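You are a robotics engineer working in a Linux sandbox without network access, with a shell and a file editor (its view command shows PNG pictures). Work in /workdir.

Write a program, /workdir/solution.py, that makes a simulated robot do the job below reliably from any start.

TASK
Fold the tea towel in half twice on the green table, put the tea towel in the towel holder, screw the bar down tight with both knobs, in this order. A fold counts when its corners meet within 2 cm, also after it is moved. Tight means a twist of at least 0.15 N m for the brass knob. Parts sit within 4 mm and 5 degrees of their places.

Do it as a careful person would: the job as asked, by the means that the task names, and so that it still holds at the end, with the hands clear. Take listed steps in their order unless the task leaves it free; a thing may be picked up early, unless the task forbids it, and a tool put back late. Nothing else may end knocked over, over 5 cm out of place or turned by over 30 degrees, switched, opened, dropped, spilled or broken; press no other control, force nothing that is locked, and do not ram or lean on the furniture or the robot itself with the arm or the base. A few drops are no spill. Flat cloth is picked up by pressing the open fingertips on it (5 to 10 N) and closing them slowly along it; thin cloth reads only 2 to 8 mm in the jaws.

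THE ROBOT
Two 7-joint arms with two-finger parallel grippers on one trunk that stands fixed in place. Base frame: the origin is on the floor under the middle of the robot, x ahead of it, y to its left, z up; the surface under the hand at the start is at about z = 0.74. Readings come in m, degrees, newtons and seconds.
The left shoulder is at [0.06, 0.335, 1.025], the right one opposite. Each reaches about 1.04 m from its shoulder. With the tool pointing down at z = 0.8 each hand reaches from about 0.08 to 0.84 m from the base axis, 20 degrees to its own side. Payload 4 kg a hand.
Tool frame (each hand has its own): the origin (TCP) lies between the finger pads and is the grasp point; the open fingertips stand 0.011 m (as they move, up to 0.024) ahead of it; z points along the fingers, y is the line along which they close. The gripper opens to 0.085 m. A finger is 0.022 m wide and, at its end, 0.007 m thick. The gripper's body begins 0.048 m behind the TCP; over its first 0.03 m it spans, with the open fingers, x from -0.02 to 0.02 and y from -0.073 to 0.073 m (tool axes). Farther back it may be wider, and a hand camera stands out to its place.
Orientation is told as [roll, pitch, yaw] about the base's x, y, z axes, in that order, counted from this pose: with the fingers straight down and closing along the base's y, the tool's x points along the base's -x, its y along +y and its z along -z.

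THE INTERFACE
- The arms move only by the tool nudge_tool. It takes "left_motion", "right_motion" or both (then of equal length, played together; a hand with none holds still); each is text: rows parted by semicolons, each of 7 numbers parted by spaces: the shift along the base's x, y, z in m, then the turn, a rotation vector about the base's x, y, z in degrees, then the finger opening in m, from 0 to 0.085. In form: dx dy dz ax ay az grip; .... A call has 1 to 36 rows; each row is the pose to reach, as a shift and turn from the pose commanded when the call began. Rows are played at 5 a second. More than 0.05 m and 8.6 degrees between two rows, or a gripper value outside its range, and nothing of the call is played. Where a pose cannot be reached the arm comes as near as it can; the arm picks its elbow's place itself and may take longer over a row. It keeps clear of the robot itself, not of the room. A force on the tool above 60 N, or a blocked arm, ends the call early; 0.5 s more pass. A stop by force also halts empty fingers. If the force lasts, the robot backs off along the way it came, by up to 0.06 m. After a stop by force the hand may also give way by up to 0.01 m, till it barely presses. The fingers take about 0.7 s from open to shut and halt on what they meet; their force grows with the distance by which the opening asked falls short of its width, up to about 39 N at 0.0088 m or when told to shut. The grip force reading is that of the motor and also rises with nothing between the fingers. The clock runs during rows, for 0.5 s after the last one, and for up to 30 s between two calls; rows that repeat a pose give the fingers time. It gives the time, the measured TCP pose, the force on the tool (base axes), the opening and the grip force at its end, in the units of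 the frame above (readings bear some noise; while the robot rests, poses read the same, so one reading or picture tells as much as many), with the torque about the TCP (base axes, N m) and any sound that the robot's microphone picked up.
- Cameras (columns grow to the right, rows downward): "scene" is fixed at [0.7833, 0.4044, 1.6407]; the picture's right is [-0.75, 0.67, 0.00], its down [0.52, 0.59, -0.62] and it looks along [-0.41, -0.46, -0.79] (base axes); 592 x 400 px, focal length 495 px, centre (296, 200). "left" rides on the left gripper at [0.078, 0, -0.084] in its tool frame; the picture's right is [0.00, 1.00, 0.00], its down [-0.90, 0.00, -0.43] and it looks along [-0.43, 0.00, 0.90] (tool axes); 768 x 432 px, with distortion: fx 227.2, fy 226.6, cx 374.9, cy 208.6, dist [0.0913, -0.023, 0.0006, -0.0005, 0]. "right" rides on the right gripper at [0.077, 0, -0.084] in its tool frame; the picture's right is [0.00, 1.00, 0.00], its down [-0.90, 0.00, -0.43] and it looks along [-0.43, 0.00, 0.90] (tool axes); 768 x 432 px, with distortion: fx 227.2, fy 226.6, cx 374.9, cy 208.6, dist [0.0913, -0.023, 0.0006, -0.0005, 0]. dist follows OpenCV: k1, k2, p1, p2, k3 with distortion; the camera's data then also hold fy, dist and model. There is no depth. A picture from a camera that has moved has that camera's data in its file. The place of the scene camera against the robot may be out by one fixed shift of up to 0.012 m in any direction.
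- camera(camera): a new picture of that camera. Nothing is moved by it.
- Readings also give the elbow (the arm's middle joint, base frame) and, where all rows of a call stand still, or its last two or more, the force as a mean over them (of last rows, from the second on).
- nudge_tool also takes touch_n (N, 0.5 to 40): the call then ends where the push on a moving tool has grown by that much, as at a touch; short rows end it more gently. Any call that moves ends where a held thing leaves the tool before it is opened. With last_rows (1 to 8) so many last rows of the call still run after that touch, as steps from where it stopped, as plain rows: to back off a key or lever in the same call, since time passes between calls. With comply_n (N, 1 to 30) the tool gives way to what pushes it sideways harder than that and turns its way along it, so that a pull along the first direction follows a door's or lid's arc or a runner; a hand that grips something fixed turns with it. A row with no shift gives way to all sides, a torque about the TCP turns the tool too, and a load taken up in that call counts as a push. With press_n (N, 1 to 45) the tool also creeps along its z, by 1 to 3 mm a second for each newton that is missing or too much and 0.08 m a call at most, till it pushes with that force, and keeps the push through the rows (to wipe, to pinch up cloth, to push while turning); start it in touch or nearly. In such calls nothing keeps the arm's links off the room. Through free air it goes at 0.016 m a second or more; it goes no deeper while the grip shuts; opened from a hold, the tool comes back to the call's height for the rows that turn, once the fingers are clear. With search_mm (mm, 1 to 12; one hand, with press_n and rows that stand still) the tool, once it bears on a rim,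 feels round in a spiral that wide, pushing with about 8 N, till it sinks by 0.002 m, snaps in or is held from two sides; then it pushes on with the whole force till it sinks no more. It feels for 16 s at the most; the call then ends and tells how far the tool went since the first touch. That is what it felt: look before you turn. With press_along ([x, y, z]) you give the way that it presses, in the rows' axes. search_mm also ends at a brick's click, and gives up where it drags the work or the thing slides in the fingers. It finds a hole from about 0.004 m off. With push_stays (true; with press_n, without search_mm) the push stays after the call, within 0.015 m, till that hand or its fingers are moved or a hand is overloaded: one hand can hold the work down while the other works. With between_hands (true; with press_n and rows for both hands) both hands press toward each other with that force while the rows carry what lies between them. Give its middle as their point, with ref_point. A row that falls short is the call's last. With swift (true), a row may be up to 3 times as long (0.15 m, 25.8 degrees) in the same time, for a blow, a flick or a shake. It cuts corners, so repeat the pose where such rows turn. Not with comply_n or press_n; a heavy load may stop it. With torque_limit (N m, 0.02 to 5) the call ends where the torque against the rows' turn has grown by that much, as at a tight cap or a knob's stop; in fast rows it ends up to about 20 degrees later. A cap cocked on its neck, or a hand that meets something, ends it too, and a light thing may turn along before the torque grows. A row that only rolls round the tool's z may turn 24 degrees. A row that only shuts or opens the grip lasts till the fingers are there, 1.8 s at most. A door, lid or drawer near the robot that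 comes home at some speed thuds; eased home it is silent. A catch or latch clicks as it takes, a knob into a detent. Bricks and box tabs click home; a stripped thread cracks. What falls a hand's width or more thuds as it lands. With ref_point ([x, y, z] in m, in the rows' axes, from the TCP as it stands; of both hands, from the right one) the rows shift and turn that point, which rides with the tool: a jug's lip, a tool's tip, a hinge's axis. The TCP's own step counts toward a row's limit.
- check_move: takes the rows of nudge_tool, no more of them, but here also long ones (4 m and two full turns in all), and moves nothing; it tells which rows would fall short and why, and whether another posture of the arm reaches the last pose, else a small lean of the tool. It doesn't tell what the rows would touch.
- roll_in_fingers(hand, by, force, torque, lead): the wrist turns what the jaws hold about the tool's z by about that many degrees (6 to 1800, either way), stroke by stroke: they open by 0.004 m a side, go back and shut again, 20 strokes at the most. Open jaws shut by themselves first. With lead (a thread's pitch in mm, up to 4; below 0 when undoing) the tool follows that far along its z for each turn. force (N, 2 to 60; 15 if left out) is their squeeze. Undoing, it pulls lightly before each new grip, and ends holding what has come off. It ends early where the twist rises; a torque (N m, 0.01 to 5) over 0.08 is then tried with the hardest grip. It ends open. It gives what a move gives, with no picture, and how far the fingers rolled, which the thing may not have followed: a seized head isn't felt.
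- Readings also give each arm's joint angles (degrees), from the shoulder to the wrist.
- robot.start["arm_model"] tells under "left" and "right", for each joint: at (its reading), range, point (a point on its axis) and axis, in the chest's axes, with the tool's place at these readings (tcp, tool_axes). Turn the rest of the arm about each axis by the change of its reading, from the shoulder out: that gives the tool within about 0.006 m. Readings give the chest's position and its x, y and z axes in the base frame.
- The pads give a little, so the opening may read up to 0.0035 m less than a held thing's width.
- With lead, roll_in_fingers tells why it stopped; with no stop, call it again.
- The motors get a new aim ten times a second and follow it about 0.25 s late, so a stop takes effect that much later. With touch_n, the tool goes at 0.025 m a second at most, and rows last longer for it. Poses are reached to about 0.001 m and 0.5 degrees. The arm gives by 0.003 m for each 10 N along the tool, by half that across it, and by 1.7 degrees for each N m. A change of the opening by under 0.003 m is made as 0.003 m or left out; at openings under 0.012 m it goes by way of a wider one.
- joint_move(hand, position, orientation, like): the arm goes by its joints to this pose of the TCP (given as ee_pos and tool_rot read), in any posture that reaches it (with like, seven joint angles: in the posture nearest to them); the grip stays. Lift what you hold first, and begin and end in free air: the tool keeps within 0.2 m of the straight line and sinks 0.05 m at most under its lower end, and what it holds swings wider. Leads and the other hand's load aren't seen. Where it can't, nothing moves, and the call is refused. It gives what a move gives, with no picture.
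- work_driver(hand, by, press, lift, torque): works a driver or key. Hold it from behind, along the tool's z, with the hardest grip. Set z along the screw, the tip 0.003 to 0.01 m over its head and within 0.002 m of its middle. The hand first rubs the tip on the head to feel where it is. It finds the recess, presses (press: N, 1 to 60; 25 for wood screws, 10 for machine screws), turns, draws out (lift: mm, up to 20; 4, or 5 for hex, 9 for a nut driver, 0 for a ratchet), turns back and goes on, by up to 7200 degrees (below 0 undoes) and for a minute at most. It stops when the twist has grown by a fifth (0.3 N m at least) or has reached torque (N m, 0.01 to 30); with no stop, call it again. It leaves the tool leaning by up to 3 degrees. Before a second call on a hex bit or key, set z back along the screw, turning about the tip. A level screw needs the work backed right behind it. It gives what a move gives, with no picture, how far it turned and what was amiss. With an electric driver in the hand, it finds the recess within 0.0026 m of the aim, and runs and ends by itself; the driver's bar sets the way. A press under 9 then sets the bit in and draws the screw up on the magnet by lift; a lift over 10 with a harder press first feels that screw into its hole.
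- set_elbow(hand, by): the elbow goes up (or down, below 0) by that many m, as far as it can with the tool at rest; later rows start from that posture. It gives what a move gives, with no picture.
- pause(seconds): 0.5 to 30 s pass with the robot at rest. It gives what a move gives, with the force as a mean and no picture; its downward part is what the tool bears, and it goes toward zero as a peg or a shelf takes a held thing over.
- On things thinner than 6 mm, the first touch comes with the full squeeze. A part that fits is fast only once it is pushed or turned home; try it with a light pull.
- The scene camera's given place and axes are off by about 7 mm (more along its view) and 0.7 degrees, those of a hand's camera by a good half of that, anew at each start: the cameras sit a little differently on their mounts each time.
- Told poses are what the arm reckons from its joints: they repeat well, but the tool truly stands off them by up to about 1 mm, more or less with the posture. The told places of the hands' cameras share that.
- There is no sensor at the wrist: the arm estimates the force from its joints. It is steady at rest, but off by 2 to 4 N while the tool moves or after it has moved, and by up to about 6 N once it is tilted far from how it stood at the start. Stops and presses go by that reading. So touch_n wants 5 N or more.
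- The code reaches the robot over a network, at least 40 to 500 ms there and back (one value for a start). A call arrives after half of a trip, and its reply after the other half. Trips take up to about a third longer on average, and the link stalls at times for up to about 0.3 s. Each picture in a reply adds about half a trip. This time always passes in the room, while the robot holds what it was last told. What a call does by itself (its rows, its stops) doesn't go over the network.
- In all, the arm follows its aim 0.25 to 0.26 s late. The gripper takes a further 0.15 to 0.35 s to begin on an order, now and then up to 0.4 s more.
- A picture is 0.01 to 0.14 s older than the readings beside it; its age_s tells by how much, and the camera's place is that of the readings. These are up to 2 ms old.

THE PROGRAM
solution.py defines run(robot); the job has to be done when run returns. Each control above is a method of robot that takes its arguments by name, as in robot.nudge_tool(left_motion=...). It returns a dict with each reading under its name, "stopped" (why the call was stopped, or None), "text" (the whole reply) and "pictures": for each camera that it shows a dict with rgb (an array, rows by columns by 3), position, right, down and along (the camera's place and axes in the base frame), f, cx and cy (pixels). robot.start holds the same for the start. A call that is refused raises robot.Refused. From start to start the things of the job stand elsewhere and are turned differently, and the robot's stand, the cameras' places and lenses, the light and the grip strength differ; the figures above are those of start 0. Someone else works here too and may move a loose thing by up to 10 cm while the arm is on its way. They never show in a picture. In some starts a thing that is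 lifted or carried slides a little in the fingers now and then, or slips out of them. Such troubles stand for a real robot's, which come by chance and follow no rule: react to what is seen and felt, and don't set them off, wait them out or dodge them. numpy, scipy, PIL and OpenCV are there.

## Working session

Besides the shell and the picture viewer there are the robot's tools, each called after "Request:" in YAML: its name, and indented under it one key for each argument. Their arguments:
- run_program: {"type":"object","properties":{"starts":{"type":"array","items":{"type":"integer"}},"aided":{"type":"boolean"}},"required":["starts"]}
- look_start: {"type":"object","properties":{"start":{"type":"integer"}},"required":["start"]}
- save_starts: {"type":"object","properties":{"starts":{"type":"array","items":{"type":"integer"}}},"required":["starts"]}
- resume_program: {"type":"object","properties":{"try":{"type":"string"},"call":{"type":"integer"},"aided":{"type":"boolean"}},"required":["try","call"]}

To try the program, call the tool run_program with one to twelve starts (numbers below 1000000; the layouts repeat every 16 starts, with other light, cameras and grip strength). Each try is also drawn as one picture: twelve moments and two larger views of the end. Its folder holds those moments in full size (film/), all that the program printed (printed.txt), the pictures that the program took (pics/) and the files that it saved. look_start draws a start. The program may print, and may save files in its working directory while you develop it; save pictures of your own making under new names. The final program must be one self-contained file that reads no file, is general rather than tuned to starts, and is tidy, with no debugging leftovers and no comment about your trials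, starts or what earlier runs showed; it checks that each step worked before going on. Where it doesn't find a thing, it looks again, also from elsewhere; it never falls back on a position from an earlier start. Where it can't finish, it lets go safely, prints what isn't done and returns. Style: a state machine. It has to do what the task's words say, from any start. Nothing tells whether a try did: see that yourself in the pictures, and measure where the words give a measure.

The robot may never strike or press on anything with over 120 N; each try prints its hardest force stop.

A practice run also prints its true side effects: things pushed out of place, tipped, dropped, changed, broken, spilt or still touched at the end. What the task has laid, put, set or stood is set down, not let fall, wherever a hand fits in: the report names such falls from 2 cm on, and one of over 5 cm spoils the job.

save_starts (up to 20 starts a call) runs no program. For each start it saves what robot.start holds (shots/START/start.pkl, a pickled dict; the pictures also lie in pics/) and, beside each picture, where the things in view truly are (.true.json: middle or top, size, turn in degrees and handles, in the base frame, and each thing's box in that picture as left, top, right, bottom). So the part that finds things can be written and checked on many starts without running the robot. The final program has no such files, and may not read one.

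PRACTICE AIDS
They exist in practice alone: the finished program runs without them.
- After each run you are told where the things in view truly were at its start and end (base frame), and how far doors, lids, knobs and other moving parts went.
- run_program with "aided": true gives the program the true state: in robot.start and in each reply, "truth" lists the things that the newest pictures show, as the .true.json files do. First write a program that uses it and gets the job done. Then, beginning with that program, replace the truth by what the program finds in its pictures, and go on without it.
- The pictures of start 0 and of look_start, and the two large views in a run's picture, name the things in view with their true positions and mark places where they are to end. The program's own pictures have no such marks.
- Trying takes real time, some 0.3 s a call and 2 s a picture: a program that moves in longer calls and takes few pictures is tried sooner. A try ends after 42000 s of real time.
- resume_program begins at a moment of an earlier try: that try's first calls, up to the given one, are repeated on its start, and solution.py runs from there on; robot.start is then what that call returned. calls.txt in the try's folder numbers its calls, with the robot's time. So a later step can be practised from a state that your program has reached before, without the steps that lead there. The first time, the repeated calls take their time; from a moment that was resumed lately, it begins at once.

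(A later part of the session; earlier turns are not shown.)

```bash
cd /workdir; wc -l src/*.py; cat src/a_head.py; cat src/b_vis.py
```

```text
   92 src/a_head.py
  318 src/b_vis.py
  149 src/c_parts.py
  178 src/d_arms.py
   89 src/e_cloth.py
  680 src/f_job.py
 1506 total
"""Fold the tea towel twice, put it in the holder and screw the bar down with both knobs."""
from itertools import combinations

import cv2
import numpy as np
from scipy import ndimage
from scipy.optimize import least_squares
from scipy.spatial import cKDTree
from scipy.spatial.transform import Rotation
from scipy.stats import theilslopes

LEFT, RIGHT = 'left', 'right'
HANDS = (LEFT, RIGHT)
SIDE = {LEFT: 1, RIGHT: -1}
AHEAD, LEFTWARD, UP = np.eye(3)
TOOL_DOWN = np.diag([-1.0, 1.0, -1.0])
WIDE = 0.085                # full opening of the jaws
TIP = 0.024                 # the shut fingertips stand this far ahead of the TCP
SHOULDER = {hand: np.array([0.06, 0.335 * SIDE[hand], 1.025]) for hand in HANDS}
ARM, HAND = 0.725, 0.31     # from the shoulder to the wrist short of full stretch, and from there to the TCP
TABLE = 0.74

# The make of the parts, in m; heights count from the table.
HOLDER_LENGTH, HOLDER_WIDTH = 0.298, 0.218
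TRAY_LENGTH, TRAY_WIDTH = 0.270, 0.206
TRAY_FLOOR, END_WALL, STUD_TOP = 0.008, 0.038, 0.065
STUD_SPAN = 0.284
BAR_LENGTH, BAR_WIDTH, BAR_HEIGHT = 0.306, 0.022, 0.016
KNOB_WIDTH, KNOB_HEIGHT = 0.024, 0.018
THREAD_LEAD_MM = 1.0


class Trouble(Exception):
    """A step did not go as meant; the job looks again and goes on from what it sees."""


# ---------------------------------------------------------------- geometry

def unit(vector):
    return np.asarray(vector, float) / np.linalg.norm(vector)


def level(point, z=0.0):
    """The point with its height replaced."""
    return np.array([point[0], point[1], z], float)


def distance(a, b):
    """Distance seen from above."""
    return float(np.hypot(a[0] - b[0], a[1] - b[1]))


def left_of(direction):
    return np.cross(UP, direction)


def heading(direction):
    return float(np.degrees(np.arctan2(direction[1], direction[0])))


def turn(axis, degrees):
    return Rotation.from_rotvec(unit(axis) * degrees, degrees=True).as_matrix()


def facing(direction):
    """Fingers down, closing across this direction, with the camera on that side."""
    return turn(UP, 180 + heading(direction)) @ TOOL_DOWN


def lean(rot, toward, degrees):
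    """The orientation with the wrist leaning toward a level direction."""
    return turn(left_of(toward), degrees) @ rot


def reach(gap):
    """How far the fingertips stand ahead of the TCP at this opening."""
    return 0.0571 * np.sqrt(1 - ((gap / 2 - 0.0049) / 0.0571) ** 2) - 0.0329


def shares(count):
    """Equal steps from just after 0 up to 1."""
    return np.arange(1, count + 1) / count


def disc(radius):
    size = 2 * int(round(radius)) + 1
    return cv2.getStructuringElement(cv2.MORPH_ELLIPSE, (size, size))


def morph(mask, operation, radius):
    return cv2.morphologyEx(mask.astype(np.uint8), operation, disc(radius)) > 0


# ---------------------------------------------------------------- pictures

def hand_hulls(pos, rot, gap):
    """Corner points of convex pieces that together cover a hand."""
    def piece(*slices):
        return pos + np.array([[x, y, z] for xs, ys, z in slices for x in xs for y in ys]) @ rot.T

    tip, half = reach(gap), gap / 2
    pieces = [piece(((-0.04, 0.04), (-0.05, 0.05), -0.06), ((-0.05, 0.05), (-0.05, 0.05), -0.3))]
    for s in (-1, 1):
        heel = ((-0.018, 0.018), (s * (half - 0.004), s * (half + 0.024)), tip - 0.04)
        pieces.append(piece(((-0.014, 0.014), (s * (half - 0.003), s * (half + 0.011)), tip + 0.003), heel))
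        pieces.append(piece(heel, ((-0.024, 0.024), (s * 0.005, s * 0.075), -0.075)))
    return pieces


class Lens:
    """What is learnt about a hand camera: the error of its mount, and the table's colour in it."""
    SPREAD = np.array([0.003, 0.003, 0.007, 0.005, 0.005, 0.005])

    def __init__(self):
        self.error = np.zeros(6)        # shift and turn
        self.table = None


class View:
    """A picture as redness, blueness and lightness, each counted from the table's."""

    def __init__(self, picture, lens, hulls):
        self.lens, self.hulls = lens, hulls
        self.told_place = np.array(picture['position'], float)
        self.told_axes = Rotation.from_matrix([picture['right'], picture['down'], picture['along']]).as_matrix()
        self.matrix = np.array([[picture['f'], 0, picture['cx']], [0, picture['fy'], picture['cy']], [0, 0, 1]])
        self.dist = np.array(picture['dist'], float)
        logs = np.log(cv2.GaussianBlur(picture['rgb'].astype(np.float32), (0, 0), 0.6) + 4)
        colour = np.dstack([logs[..., 0] - logs[..., 1], logs[..., 2] - logs[..., 1], logs[..., 1]])
        if lens.table is None:
            lit = colour[:len(colour) // 2].reshape(-1, 3)
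            lit = lit[lit[:, 2] > np.percentile(lit[:, 2], 80) - 0.7]
            lens.table = np.median(lit[lit[:, 0] < np.percentile(lit[:, 0], 4) + 0.07], axis=0)
        self.colour = colour - lens.table

    @property
    def place(self):
        return self.told_place + self.lens.error[:3] @ self.told_axes

    @property
    def axes(self):
        return Rotation.from_rotvec(self.lens.error[3:]).as_matrix() @ self.told_axes

    def pixels(self, points):
        """Where points show in the picture; far outside it for those that do not."""
        local = ((points - self.place) @ self.axes.T).astype(np.float32)
        depth = np.maximum(local[..., 2], 1e-3)
        x, y = local[..., 0] / depth, local[..., 1] / depth
        k1, k2, p1, p2, _ = self.dist
        r2 = x * x + y * y
        radial = 1 + r2 * (k1 + r2 * k2)
        u = (x * radial + 2 * p1 * x * y + p2 * (r2 + 2 * x * x)) * self.matrix[0, 0] + self.matrix[0, 2]
        v = (y * radial + 2 * p2 * x * y + p1 * (r2 + 2 * y * y)) * self.matrix[1, 1] + self.matrix[1, 2]
        return np.where(r2 < 2.6, u, -100).astype(np.float32), v.astype(np.float32)

    def undistorted(self, pixels):
        return cv2.undistortPoints(np.reshape(pixels, (-1, 1, 2)), self.matrix, self.dist).reshape(-1, 2)

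    def on_plane(self, undistorted, z):
        """Where these rays meet a level plane."""
        rays = np.column_stack([undistorted, np.ones(len(undistorted))]) @ self.axes
        return self.place + rays * ((z - self.place[2]) / rays[:, 2:])

    def red_checks(self):
        """Rays through the middles of the towel's whole dark red checks."""
        red, blue, light = np.moveaxis(self.colour, 2, 0)
        dark_red = (red > 0.52) & (blue > -0.45 * red) & (light + red > -0.9)
        cloth = dark_red | ((red > 0.07) & (blue > -0.1) & (light > -0.7))
        labels, _ = ndimage.label(dark_red)
        found = []
        for number, (rows, columns) in enumerate(ndimage.find_objects(labels), 1):
            box = np.s_[rows.start - 3:rows.stop + 3, columns.start - 3:columns.stop + 3]
            blob = labels[box] == number
            whole = blob.shape == (rows.stop - rows.start + 6, columns.stop - columns.start + 6)
            if whole and 12 <= blob.sum() <= 900 and cloth[box].mean() > 0.97:
                depth = 1 - np.exp(-red[box])
                weight = np.clip(depth - (0.3 + np.percentile(depth[blob], 80)) / 2 + 0.06, 0, 0.12)
                row, column = ndimage.center_of_mass(weight)
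                found.append([columns.start - 3 + column, rows.start - 3 + row])
        return self.undistorted(np.array(found)) if found else np.zeros((0, 2))


def calibrate(views):
    """Fit the error of a camera's mount so that all its views put the red checks in the same places.

    Returns whether they now agree."""
    rays = [view.red_checks() for view in views]

    def checks(errors):
        views[0].lens.error = errors * Lens.SPREAD
        return [view.on_plane(ray, TABLE + 0.001)[:, :2] for view, ray in zip(views, rays)]

    def misfit(errors, pairs):
        spots = checks(errors)
        return np.concatenate([np.einsum('nij,nj->ni', weight, spots[i][a] - spots[j][b]).ravel()
                               for i, j, a, b, weight in pairs] + [1.5 * errors])

    errors = np.zeros(6)
    for gate, noise in ((0.018, 0.003), (0.007, 0.0008), (0.005, 0.0003)):
        spots, pairs = checks(errors), []
        for i, j in zip(*np.triu_indices(len(views), 1)):
            gaps, nearest = cKDTree(spots[j]).query(spots[i])
            mine = np.flatnonzero(gaps < gate)
            if len(mine) > 3:
                # A wrinkle's height moves a check along the parallax only, so that way counts less.
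                slant = [(spots[i][mine] - v.place[:2]) / (v.place[2] - TABLE) for v in (views[i], views[j])]
                size = np.linalg.norm(slant[0] - slant[1], axis=1, keepdims=True) + 1e-9
                way = (slant[0] - slant[1]) / size
                weight = np.stack([way / np.hypot(noise, 0.0008 * size), way[:, ::-1] * [1, -1] / noise], 1)
                pairs.append((i, j, mine, nearest[mine], weight))
        if len(pairs) < len(views) - 1:
            checks(0 * errors)
            return False
        fit = least_squares(misfit, errors, args=(pairs,), loss='cauchy', max_nfev=12)
        errors = fit.x
    checks(errors)
    return np.percentile(np.abs(fit.fun[1:-len(errors):2]), 70) * noise < 0.0008


class Map:
    """Views laid together on a level plane; rows run along `forward`, columns along `across`."""

    def __init__(self, views, centre, half, forward=AHEAD, across=None, step=0.001):
        self.step = step
        self.frame = np.array([forward, left_of(forward) if across is None else across])
        self.origin = centre - np.asarray(half) @ self.frame
        shape = np.round(2 * np.asarray(half) / step).astype(int) + 1
        grid = self.place(np.moveaxis(np.indices(shape), 0, 2))
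        colour = np.zeros((*shape, 3), np.float32)
        slant = np.full(shape, np.inf)
        for view in views:
            u, v = view.pixels(grid)
            rows, columns = view.colour.shape[:2]
            shown = (u > 1) & (u < columns - 2) & (v > 1) & (v < rows - 2) & ~self.hidden(view, shape)
            own = np.hypot(grid[..., 0] - view.place[0], grid[..., 1] - view.place[1]) + 0.3 * view.place[2]
            better = shown & (own < slant)
            colour[better] = cv2.remap(view.colour, u, v, cv2.INTER_LINEAR)[better]
            slant[better] = own[better]
        self.seen = np.isfinite(slant)
        self.red, self.blue, self.light = np.moveaxis(colour, 2, 0)

    def place(self, cells):
        return self.origin + (np.asarray(cells, float) * self.step) @ self.frame

    def cells(self, points):
        return (points - self.origin) @ self.frame.T / self.step

    def fill(self, mask, points):
        corners = np.clip(self.cells(points)[:, ::-1], -20000, 20000).astype(np.int32)
        cv2.fillConvexPoly(mask, cv2.convexHull(corners), 1)

    def hidden(self, view, shape):
        """The part of the plane that the hands hide from this view."""
        mask, eye = np.zeros(shape, np.uint8), view.place
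        for hull in view.hulls:
            drop = np.maximum(eye[2] - hull[:, 2:], 0.01)
            self.fill(mask, eye + (hull - eye) * (eye[2] - self.origin[2]) / drop)
        return mask > 0

    def morph(self, mask, operation, radius):
        return morph(mask, operation, radius / self.step)

    def within(self, mask, radius):
        return cv2.distanceTransform((~mask).astype(np.uint8), cv2.DIST_L2, 5) * self.step < radius

    def mean_near(self, values, mask, radius):
        """The values' mean over the masked cells around each cell."""
        size = (2 * int(radius / self.step) + 1,) * 2
        weight = cv2.blur(mask.astype(np.float32), size)
        return cv2.blur(np.where(mask, values, 0).astype(np.float32), size) / np.maximum(weight, 1e-6)

    def green(self):
        return self.seen & (self.red < 0.08) & (self.blue > -0.3) & (self.light > -1.6)

    def light_wood(self):
        return self.seen & (self.red > 0.18) & (self.blue < -0.14) & (self.blue > -0.95)

    def dark_wood(self):
        return self.seen & (self.red > 0.24) & (self.blue < -0.03) & (self.blue > -0.65 * self.red)

    def brass(self):
        return self.seen & (self.red > 0.15) & (self.blue < -0.62) & (self.light > -1.6)

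    def whites(self):
        """The towel's white squares: pale patches near dark red checks."""
        dark_red = self.seen & (self.red > 0.55) & (self.blue > -0.3 * self.red) & (self.light + self.red > -1.0)
        pale = self.seen & (self.red > 0.08) & (self.red < 0.26) & (self.blue > -0.11) & (self.light > -0.75)
        return self.morph(pale, cv2.MORPH_OPEN, 0.003) & self.within(self.morph(dark_red, cv2.MORPH_OPEN, 0.002), 0.045)

    def brownness(self, white):
        """How much yellower and darker each cell is than towel cloth of its redness would be."""
        tint = self.blue - self.mean_near(self.blue, white, 0.03)
        shade = self.light + self.red - self.mean_near(self.light + self.red, white, 0.03) + 0.45 * (self.red - 0.15)
        return -tint - 0.15 * np.minimum(shade, 0) - 0.25 * np.maximum(self.red - 0.4, 0)

    def cloth(self, leeway):
        """The towel: its white squares and the stripes around them."""
        white = self.whites()
        core = self.morph(white, cv2.MORPH_CLOSE, 0.012)
        striped = self.seen & self.within(core, 0.026) & (self.red > 0.08) & (self.brownness(white) < leeway)
        mask = self.morph(core | striped, cv2.MORPH_CLOSE, 0.002)
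        return ndimage.binary_fill_holes(self.morph(mask, cv2.MORPH_OPEN, 0.002))

    def foreign(self):
        """What is neither table nor towel."""
        white = self.whites()
        other = ~self.within(white, 0.026) | (self.brownness(white) > 0.09)
        return self.morph(self.seen & (self.red > 0.22) & other, cv2.MORPH_OPEN, 0.004)


# ---------------------------------------------------------------- the towel

class Outline:
    """The rim of the towel as far as the views show it."""

    def __init__(self, views, centre, half, in_tray=False):
        plan = Map(views, centre, half)
        labels, _ = ndimage.label(plan.cloth(0.19 if in_tray else 0.075))
        sizes = np.bincount(labels.ravel(), minlength=2)[1:]
        if sizes.max() * plan.step ** 2 < 0.004:
            raise Trouble('the towel is not in view')
        self.views, self.plan, self.mask = views, plan, labels == 1 + sizes.argmax()
        rim = self.mask & ~ndimage.binary_erosion(self.mask)
        clear = ndimage.binary_erosion(plan.seen, iterations=4)
        self.points, self.clear = plan.place(np.argwhere(rim)), clear[rim]

    def profile(self, near, outward, start, end):
        """The outermost rim points in strips along an edge, as (along, outward) from a point."""
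        along, out = (self.points - near) @ left_of(outward), (self.points - near) @ outward
        found = []
        for low in np.arange(min(start, end), max(start, end), 0.003):
            strip = np.flatnonzero((along >= low) & (along < low + 0.003) & (np.abs(out) < 0.05))
            if len(strip) and self.clear[strip[out[strip].argmax()]]:
                outer = strip[out[strip] > out[strip].max() - 0.002]
                found.append([along[outer].mean(), out[outer].mean()])
        if len(found) < max(4, abs(end - start) / 0.003 / 3):
            raise Trouble('an edge of the towel is hidden')
        return np.array(found)

    def edge(self, near, outward, start=-0.012, end=0.012):
        """The point of an edge that lies outward or inward of a point, and the edge's outward direction."""
        along, out = self.profile(near, outward, start, end).T
        slope = theilslopes(out, along)[0]
        return near + outward * np.median(out - slope * along), unit(outward - slope * left_of(outward))

    def corner(self, one, other):
        """The corner between the edges that face these two ways."""
        best = (self.points @ (one + other)).argmax()
        if not self.clear[best]:
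            raise Trouble('a corner of the towel is hidden')
        rough, normals, offsets = self.points[best], [UP], [self.points[best][2]]
        for outward, beside in ((one, other), (other, one)):
            inward = -np.sign(beside @ left_of(outward))
            point, normal = self.edge(rough, outward, 0.005 * inward, 0.055 * inward)
            normals.append(normal)
            offsets.append(normal @ point)
        return np.linalg.solve(normals, offsets)

    def forward(self):
        """The direction of those edges that run most nearly away from the robot."""
        angle = cv2.minAreaRect((1000 * self.points[:, :2]).astype(np.float32))[2]
        return turn(UP, (angle + 45) % 90 - 45) @ AHEAD


class Towel:
    """The outer corners of the towel as it lies, flat or folded."""

    def __init__(self, outline):
        self.outline = outline
        forward = outline.forward()
        self.near = {hand: outline.corner(-forward, SIDE[hand] * left_of(forward)) for hand in HANDS}
        self.far = {hand: outline.corner(forward, SIDE[hand] * left_of(forward)) for hand in HANDS}
        along = sum(self.far[hand] - self.near[hand] for hand in HANDS) / 2
        self.forward, self.length = unit(along), np.linalg.norm(along)
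        self.left = left_of(self.forward)
        self.width = sum(ends[LEFT] - ends[RIGHT] for ends in (self.near, self.far)) @ self.left / 2
        self.corners = np.array([self.near[RIGHT], self.far[RIGHT], self.far[LEFT], self.near[LEFT]])
        self.centre = self.corners.mean(axis=0)

    def clearance(self, point):
        """How far a point lies outside the towel."""
        rim = (1000 * self.corners[:, :2]).astype(np.float32)
        return -cv2.pointPolygonTest(rim, (1000 * point[0], 1000 * point[1]), True) / 1000


PATCH = 0.046               # the side of the piece of pattern by which a corner is known


def stripes(views, corner, lengthwise, crosswise, start, end):
    """The redness of the cloth from a corner inward."""
    middle, half = (start + end) / 2, (end - start) / 2
    plan = Map(views, corner + middle * (lengthwise + crosswise), (half, half), lengthwise, crosswise)
    return np.clip(plan.red, 0.12, 0.6)


def top_corner(views, patch, outer, lengthwise, crosswise):
    """Where the top layer's own corner lies, by the pattern seen at that corner of the flat towel."""
    start, peaks = -0.005, []
    for angle in range(-15, 16, 3):
        axes = turn(UP, angle) @ lengthwise, turn(UP, angle) @ crosswise
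        score = cv2.matchTemplate(stripes(views, outer, *axes, start, 0.1), patch, cv2.TM_CCOEFF_NORMED)
        for cell in 1 + np.argwhere(((score == ndimage.maximum_filter(score, 15)) & (score > 0.4))[1:, 1:]):
            peaks.append((score[tuple(cell)], outer + (start - 0.002 + 0.001 * cell) @ np.array(axes)))
    if not peaks:
        raise Trouble('the top corner of the towel cannot be made out')
    # The pattern repeats, so of the good matches the outermost is the corner.
    good = [peak for peak in peaks if peak[0] > 0.8 * max(score for score, _ in peaks)]
    outermost = min(good, key=lambda peak: (peak[1] - outer) @ (lengthwise + crosswise))[1]
    return max((peak for peak in good if distance(peak[1], outermost) < 0.015), key=lambda peak: peak[0])[1]
```

```bash
cd /workdir; cat src/c_parts.py; cat src/d_arms.py
```

```text
# ---------------------------------------------------------------- the rigid parts

class Part:
    """Where a long part lies: its middle and the direction of its length."""

    def __init__(self, near_end, far_end):
        self.centre = (near_end + far_end) / 2
        self.forward = unit(level(far_end - near_end))
        self.left = left_of(self.forward)
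        self.span = distance(near_end, far_end)

    def at(self, forward=0.0, left=0.0, z=TABLE):
        return level(self.centre + forward * self.forward + left * self.left, z)

    def local(self, point):
        return np.array([self.forward, self.left]) @ (point - self.centre)


def blobs(plan, mask, smallest, largest):
    """The middles and cells of the mask's roundish pieces whose width lies in a range."""
    labels, _ = ndimage.label(mask)
    for number, box in enumerate(ndimage.find_objects(labels), 1):
        cells = np.argwhere(labels[box] == number) + [box[0].start, box[1].start]
        if smallest < 2 * plan.step * np.sqrt(len(cells) / np.pi) < largest:
            narrow, long = np.linalg.eigvalsh(np.cov(cells.T))
            if long < 4 * narrow:
                yield plan.place(cells.mean(axis=0)), cells


def holes(plan):
    """Black spots of the size of the bar's holes, in brown wood."""
    light = plan.light + plan.red
    around = cv2.morphologyEx(np.where(plan.seen, light, -3), cv2.MORPH_CLOSE, disc(0.006 / plan.step))
    darker = np.where(plan.seen, around - light, 0)
    black = darker > np.maximum(0.35, 0.5 * ndimage.maximum_filter(darker, int(0.008 / plan.step)))
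    brown = plan.mean_near(plan.red > 0.2, plan.seen & (darker < 0.2), 0.007)
    return [spot for spot, cells in blobs(plan, black, 0.004, 0.011) if brown[tuple(cells.T)].mean() > 0.75]


def crossing(eye, spot, other_eye, other_spot):
    """The point that two cameras see in these directions, or None if the rays miss each other."""
    ray, other_ray = unit(spot - eye), unit(other_spot - other_eye)
    (far, other_far), *_ = np.linalg.lstsq(np.column_stack([ray, -other_ray]), other_eye - eye, rcond=None)
    point, other_point = eye + far * ray, other_eye + other_far * other_ray
    return (point + other_point) / 2 if np.linalg.norm(point - other_point) < 0.003 else None


def find_bar(views, centre, half):
    """The bar, by two holes that show in two views and the dark wood between them, or None."""
    sights = [[(view.place, spot) for spot in holes(Map([view], level(centre, TABLE + 0.03), half))] for view in views]
    points = [crossing(*sight, *other) for sight in sights[0] for others in sights[1:] for other in others]
    points = sorted((p for p in points if p is not None and 0.006 < p[2] - TABLE < 0.09), key=lambda p: p[0])
    best = 0.7, None
    for near, far in combinations(points, 2):
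        misfit = abs(np.linalg.norm(far - near) - STUD_SPAN)
        if misfit < 0.008:
            plan = Map(views[:2], (near + far) / 2, (STUD_SPAN / 2 - 0.015, 0.003), unit(far - near), left_of(unit(far - near)))
            wooden = plan.seen & (plan.red > 0.2) & (plan.blue > -0.62) & (plan.blue < 0.03)
            share = wooden.sum() / max(plan.seen.sum(), plan.seen.size / 3) - 10 * misfit
            if share > best[0]:
                best = share, (near, far)
    return best[1]


def holes_near(view, expected):
    """The directions in which the holes nearest to these points show, or None."""
    spots = holes(Map([view], np.mean(expected, axis=0), (0.22, 0.22)))
    rays = []
    for point in expected:
        seen = [view.place + (spot - view.place) * (point - view.place)[2] / (spot - view.place)[2] for spot in spots]
        nearest = min(seen, key=lambda spot: distance(spot, point), default=None)
        if nearest is None or distance(nearest, point) > 0.045:
            return None
        rays.append(nearest)
    return np.array(rays)


def find_knobs(views, centre, half, base=TABLE):
    """The middles of the brass knobs that stand on a level."""
    plan = Map(views, level(centre, base + KNOB_HEIGHT / 2), half)
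    brass = ndimage.binary_fill_holes(plan.morph(plan.brass(), cv2.MORPH_CLOSE, 0.001))
    clear = ndimage.binary_erosion(plan.seen, iterations=2)
    return [spot for spot, cells in blobs(plan, plan.morph(brass, cv2.MORPH_OPEN, 0.005), 0.019, 0.038)
            if clear[tuple(cells.T)].all()]


def knob_lie(view, knob):
    """How a knob seen from above lies: 'upright', 'upside down' or 'on its side', and then the way its axis runs."""
    plan = Map([view], knob + 0.005 * UP, (0.022, 0.022), step=0.0005)
    labels, _ = ndimage.label(plan.morph(ndimage.binary_fill_holes(plan.brass()), cv2.MORPH_OPEN, 0.003))
    body = (labels == labels[tuple(np.array(labels.shape) // 2)]) & (labels > 0)
    if not body.any():
        raise Trouble('the knob cannot be made out')
    spreads, axes = np.linalg.eigh(np.cov(np.argwhere(body).T))
    if spreads[1] > 1.25 * spreads[0]:
        return 'on its side', axes[:, 0] @ plan.frame * np.sign(axes[0, 0] or 1)
    inner = ndimage.binary_erosion(body, iterations=10)
    light = plan.light + plan.red
    return 'upside down' if np.mean(light[inner] < np.percentile(light[inner], 75) - 0.6) > 0.08 else 'upright', None


def find_oblong(plan, contrast, length, width, least):
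    """The oblong of this size along whose rim the contrast most exceeds that around it, or None."""
    depth = ndimage.distance_transform_edt(np.pad(np.ones((int(length / plan.step), int(width / plan.step))), 6))
    rim, ring = (depth > 0) & (depth < 7), depth == 0
    template = (rim / rim.sum() - ring / ring.sum()).astype(np.float32)
    middle, best = (np.array(contrast.shape) - 1) / 2, (least, None)
    for angle in np.arange(-45, 45.1, 1.5):
        warp = cv2.getRotationMatrix2D(tuple(middle[::-1]), -angle, 1)
        turned = cv2.warpAffine(contrast.astype(np.float32), warp, contrast.shape[::-1])
        _, score, _, corner = cv2.minMaxLoc(cv2.matchTemplate(turned, template, cv2.TM_CCORR))
        if score > best[0]:
            cell = np.array(corner) + (np.array(template.shape[::-1]) - 1) / 2
            spot = plan.place((cv2.invertAffineTransform(warp) @ [*cell, 1])[::-1])
            half = turn(UP, angle) @ AHEAD * length / 2
            best = score, Part(spot - half, spot + half)
    return best[1]


def find_holder(views, centre, half):
    """The holder, by the light wood along its rim and the table around it, or None."""
    plan = Map(views, level(centre, TABLE + 0.7 * END_WALL), half, step=0.002)
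    return find_oblong(plan, (1.0 * plan.light_wood() - plan.green()) / 2, HOLDER_LENGTH, HOLDER_WIDTH, 0.3)


def find_bar_by_shape(views, centre, half):
    """The bar, however it lies, as a strip of dark wood, or None."""
    plan = Map(views, level(centre, TABLE + BAR_WIDTH), half, step=0.002)
    return find_oblong(plan, plan.dark_wood(), BAR_LENGTH, BAR_HEIGHT, 0.45)


def find_stud(view, near, base):
    """The steel stud that stands on wood near a point, seen from above, or None."""
    plan = Map([view], level(near, (base + TABLE + STUD_TOP) / 2), (0.024, 0.024), step=0.00025)
    wood = plan.seen & (plan.red > 0.24)
    if wood.mean() < 0.1:
        return None
    woodiness = np.clip((plan.red - 0.12) / (np.median(plan.red[wood]) - 0.12), 0, 0.9)
    radius = plan.step * np.hypot(*np.mgrid[-22:23, -22:23])
    spot, ring = radius < 0.0026, (radius > 0.0036) & (radius < 0.0054)
    score = cv2.filter2D(woodiness, -1, ring / ring.sum() - spot / spot.sum())
    score *= plan.mean_near(plan.red, plan.seen, 0.0012) > 0.05
    score *= ndimage.binary_erosion(plan.seen, iterations=22)
    if score.max() < 0.35:
        return None
    labels, _ = ndimage.label(score > 0.7 * score.max())
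    return plan.place(ndimage.center_of_mass(labels == labels.flat[score.argmax()]))


# ---------------------------------------------------------------- the arms
# A pose is (place of the TCP, orientation, opening); a path is a list of poses.

def tip_pose(tip, rot, toward=AHEAD, tilt=0.0, gap=0.0):
    """The pose that has the shut fingertips at a point and the wrist leaning one way."""
    rot = lean(rot, toward, tilt)
    return tip - TIP * rot[:, 2], rot, gap


def eye_pose(point, height, direction=AHEAD):
    """The pose that has the camera straight over a point and the TCP at a height over the table."""
    return level(point - 0.078 * direction, TABLE + height), facing(direction), WIDE


def shifted(pose, shift, gap=None):
    return pose[0] + shift, pose[1], pose[2] if gap is None else gap


def overreach(hand, pose):
    """How far the wrist would be beyond its easy reach, and the level direction back to the shoulder."""
    arm = pose[0] - HAND * pose[1][:, 2] - SHOULDER[hand]
    return max(0.0, np.hypot(*arm[:2]) - np.sqrt(ARM ** 2 - arm[2] ** 2)), -unit(level(arm))


def drawn_in(hand, pose):
    """The pose, shifted toward the shoulder until it is in easy reach."""
    beyond, back = overreach(hand, pose)
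    return shifted(pose, beyond * back)


def lean_needed(hand, pose):
    """The lean toward the shoulder, in degrees, that brings the pose into easy reach."""
    return float(np.degrees(np.arcsin(min(0.6, overreach(hand, pose)[0] / HAND))))


def turn_between(first, second):
    return Rotation.from_matrix(second @ first.T).as_rotvec(degrees=True)


class Arms:
    """Moves the hands and takes pictures with them."""
    CLEAR_HEIGHT = TABLE + 0.11

    def __init__(self, robot):
        self.robot, self.state = robot, robot.start
        self.asked = {hand: min(WIDE, self.gap(hand)) for hand in HANDS}
        self.lenses = {hand: Lens() for hand in HANDS}

    def pos(self, hand):
        return np.array(self.state[hand + '_ee_pos'], float)

    def rot(self, hand):
        return Rotation.from_euler('xyz', self.state[hand + '_tool_rot'], degrees=True).as_matrix() @ TOOL_DOWN

    def gap(self, hand):
        return float(self.state[hand + '_finger_gap'])

    def tip(self, hand):
        return self.pos(hand) + TIP * self.rot(hand)[:, 2]

    def pose(self, hand):
        return self.pos(hand), self.rot(hand), self.asked[hand]

    def holds(self, hand):
        return self.asked[hand] == 0 and self.gap(hand) > 0.0012

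    def play(self, paths, step=0.045, angle=8.0, **options):
        """Play paths together, in rows no longer than the step and angle; returns why they were stopped, if so."""
        rows = {hand: [self.pose(hand)] for hand in paths}
        for index in range(max(map(len, paths.values()))):
            legs = {hand: (rows[hand][-1], path[min(index, len(path) - 1)]) for hand, path in paths.items()}
            count = max(max(np.linalg.norm(b[0] - a[0]) / step, np.linalg.norm(turn_between(a[1], b[1])) / angle, 1)
                        for a, b in legs.values())
            for hand, (a, b) in legs.items():
                rows[hand] += [(a[0] + t * (b[0] - a[0]),
                                Rotation.from_rotvec(t * turn_between(a[1], b[1]), degrees=True).as_matrix() @ a[1],
                                a[2] + t * (b[2] - a[2])) for t in shares(int(np.ceil(count)))]
        for first in range(1, max(map(len, rows.values())), 36):
            motions = {hand + '_motion': self.as_text(hand, rows[hand][first:first + 36]) for hand in paths}
            self.state = self.robot.nudge_tool(**motions, **options)
            self.asked.update({hand: rows[hand][first:first + 36][-1][2] for hand in paths})
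            if self.state['stopped']:
                return self.state['stopped']
        return None

    def as_text(self, hand, rows):
        pos, rot = self.pos(hand), self.rot(hand)
        return '; '.join(' '.join(f'{value:.5f}' for value in (*(p - pos), *turn_between(rot, r), np.clip(g, 0, WIDE)))
                         for p, r, g in rows)

    def follow(self, paths, **options):
        """Play paths that must reach their ends."""
        stopped = self.play(paths, **options)
        if stopped:
            raise Trouble(stopped)
        for hand, path in paths.items():
            if np.linalg.norm(self.pos(hand) - path[-1][0]) > 0.012:
                raise Trouble(f'the {hand} hand fell short of its aim')

    def move(self, poses, **options):
        self.follow({hand: [pose] for hand, pose in poses.items()}, **options)

    def rise(self, hands, height=CLEAR_HEIGHT):
        low = {hand: [drawn_in(hand, shifted(self.pose(hand), UP * (height - self.pos(hand)[2])))]
               for hand in hands if self.pos(hand)[2] < height - 0.006}
        if low:
            self.follow(low, step=0.03)

    def roll(self, hand, direction):
        """Roll a hand about its fingers to face a direction, by way of the joints so that the elbow stays up."""
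        pos, now = self.pos(hand), self.rot(hand)
        by = (heading(direction) - heading(now[:, 0]) + 180) % 360 - 180
        if abs(by) > 30:
            bearing = heading(pos - SHOULDER[hand])
            posture = [-SIDE[hand] * bearing, 35, 0, 80, 0, 65, -SIDE[hand] * (heading(direction) - bearing)]
            angles = Rotation.from_matrix(turn(now[:, 2], -by) @ now @ TOOL_DOWN).as_euler('xyz', degrees=True)
            self.state = self.robot.joint_move(hand=hand, position=pos.tolist(), orientation=angles.tolist(), like=posture)

    def travel(self, poses):
        """Go to these poses over the top of everything on the table; a hand that holds a thing keeps it."""
        self.rise([hand for hand, pose in poses.items() if distance(self.pos(hand), pose[0]) > 0.04])
        sideways = self.pos(LEFT)[1] - self.pos(RIGHT)[1]
        if len(poses) == 2 and distance(self.pos(LEFT), self.pos(RIGHT)) < 0.22 and sideways < 0.18:
            self.move({hand: shifted(self.pose(hand), SIDE[hand] * (0.2 - sideways) / 2 * LEFTWARD) for hand in HANDS})
        paths = {}
        for hand, pose in poses.items():
            self.roll(hand, pose[1][:, 0])
            pose = shifted(pose, 0, 0.0) if self.holds(hand) else pose
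            above = min(self.CLEAR_HEIGHT, self.pos(hand)[2]) - pose[0][2]
            paths[hand] = [drawn_in(hand, shifted(pose, UP * above)), pose] if above > 0.005 else [pose]
        self.follow(paths)

    def lower(self, poses, force=7):
        """Go gently to these poses; returns whether a hand met something on the way."""
        stopped = self.play({hand: [pose] for hand, pose in poses.items()}, step=0.005, touch_n=force)
        if stopped and 'left the tool' in stopped:
            raise Trouble(stopped)
        return bool(stopped)

    def press(self, hands, force, rows=7, **options):
        return self.play({hand: [self.pose(hand)] * rows for hand in hands}, press_n=force, **options)

    def jaws(self, hand, *gaps):
        return self.play({hand: [shifted(self.pose(hand), 0, gap) for gap in gaps]})

    def screw(self, hand, torque):
        """Turn what is between the jaws until it takes this torque or the strokes run out; returns what is told."""
        self.state = self.robot.roll_in_fingers(hand=hand, by=1800, force=15, torque=torque, lead=THREAD_LEAD_MM)
        self.asked[hand] = self.gap(hand)
        return self.state['text']

    def view(self, hand, picture):
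        hulls = [hull for h in HANDS for hull in hand_hulls(self.pos(h), self.rot(h), self.gap(h))]
        return View(picture, self.lenses[hand], hulls)

    def rest(self):
        self.state = self.robot.pause(seconds=0.5)

    def look(self, *hands):
        """Pictures from these hands, once the arms have come to rest."""
        self.rest()
        return [self.view(hand, self.robot.camera(camera=hand)['pictures'][hand]) for hand in hands]

    def seek(self, what, find, poses):
        """Look from these poses, then from around them, until `find` makes something of the views."""
        views, why = [], f'{what} cannot be found'
        for shift in (0, 0, 0), (-0.08, 0, 0.02), (0, 0.06, 0.04), (0.05, -0.05, 0.03), (0, 0, 0.07):
            try:
                self.travel({hand: drawn_in(hand, shifted(pose, np.array(shift))) for hand, pose in poses.items()})
                views = self.look(*poses) + views
                found = find(views)
                if found is not None:
                    return found
            except Trouble as trouble:
                why = str(trouble)
        raise Trouble(why)
```

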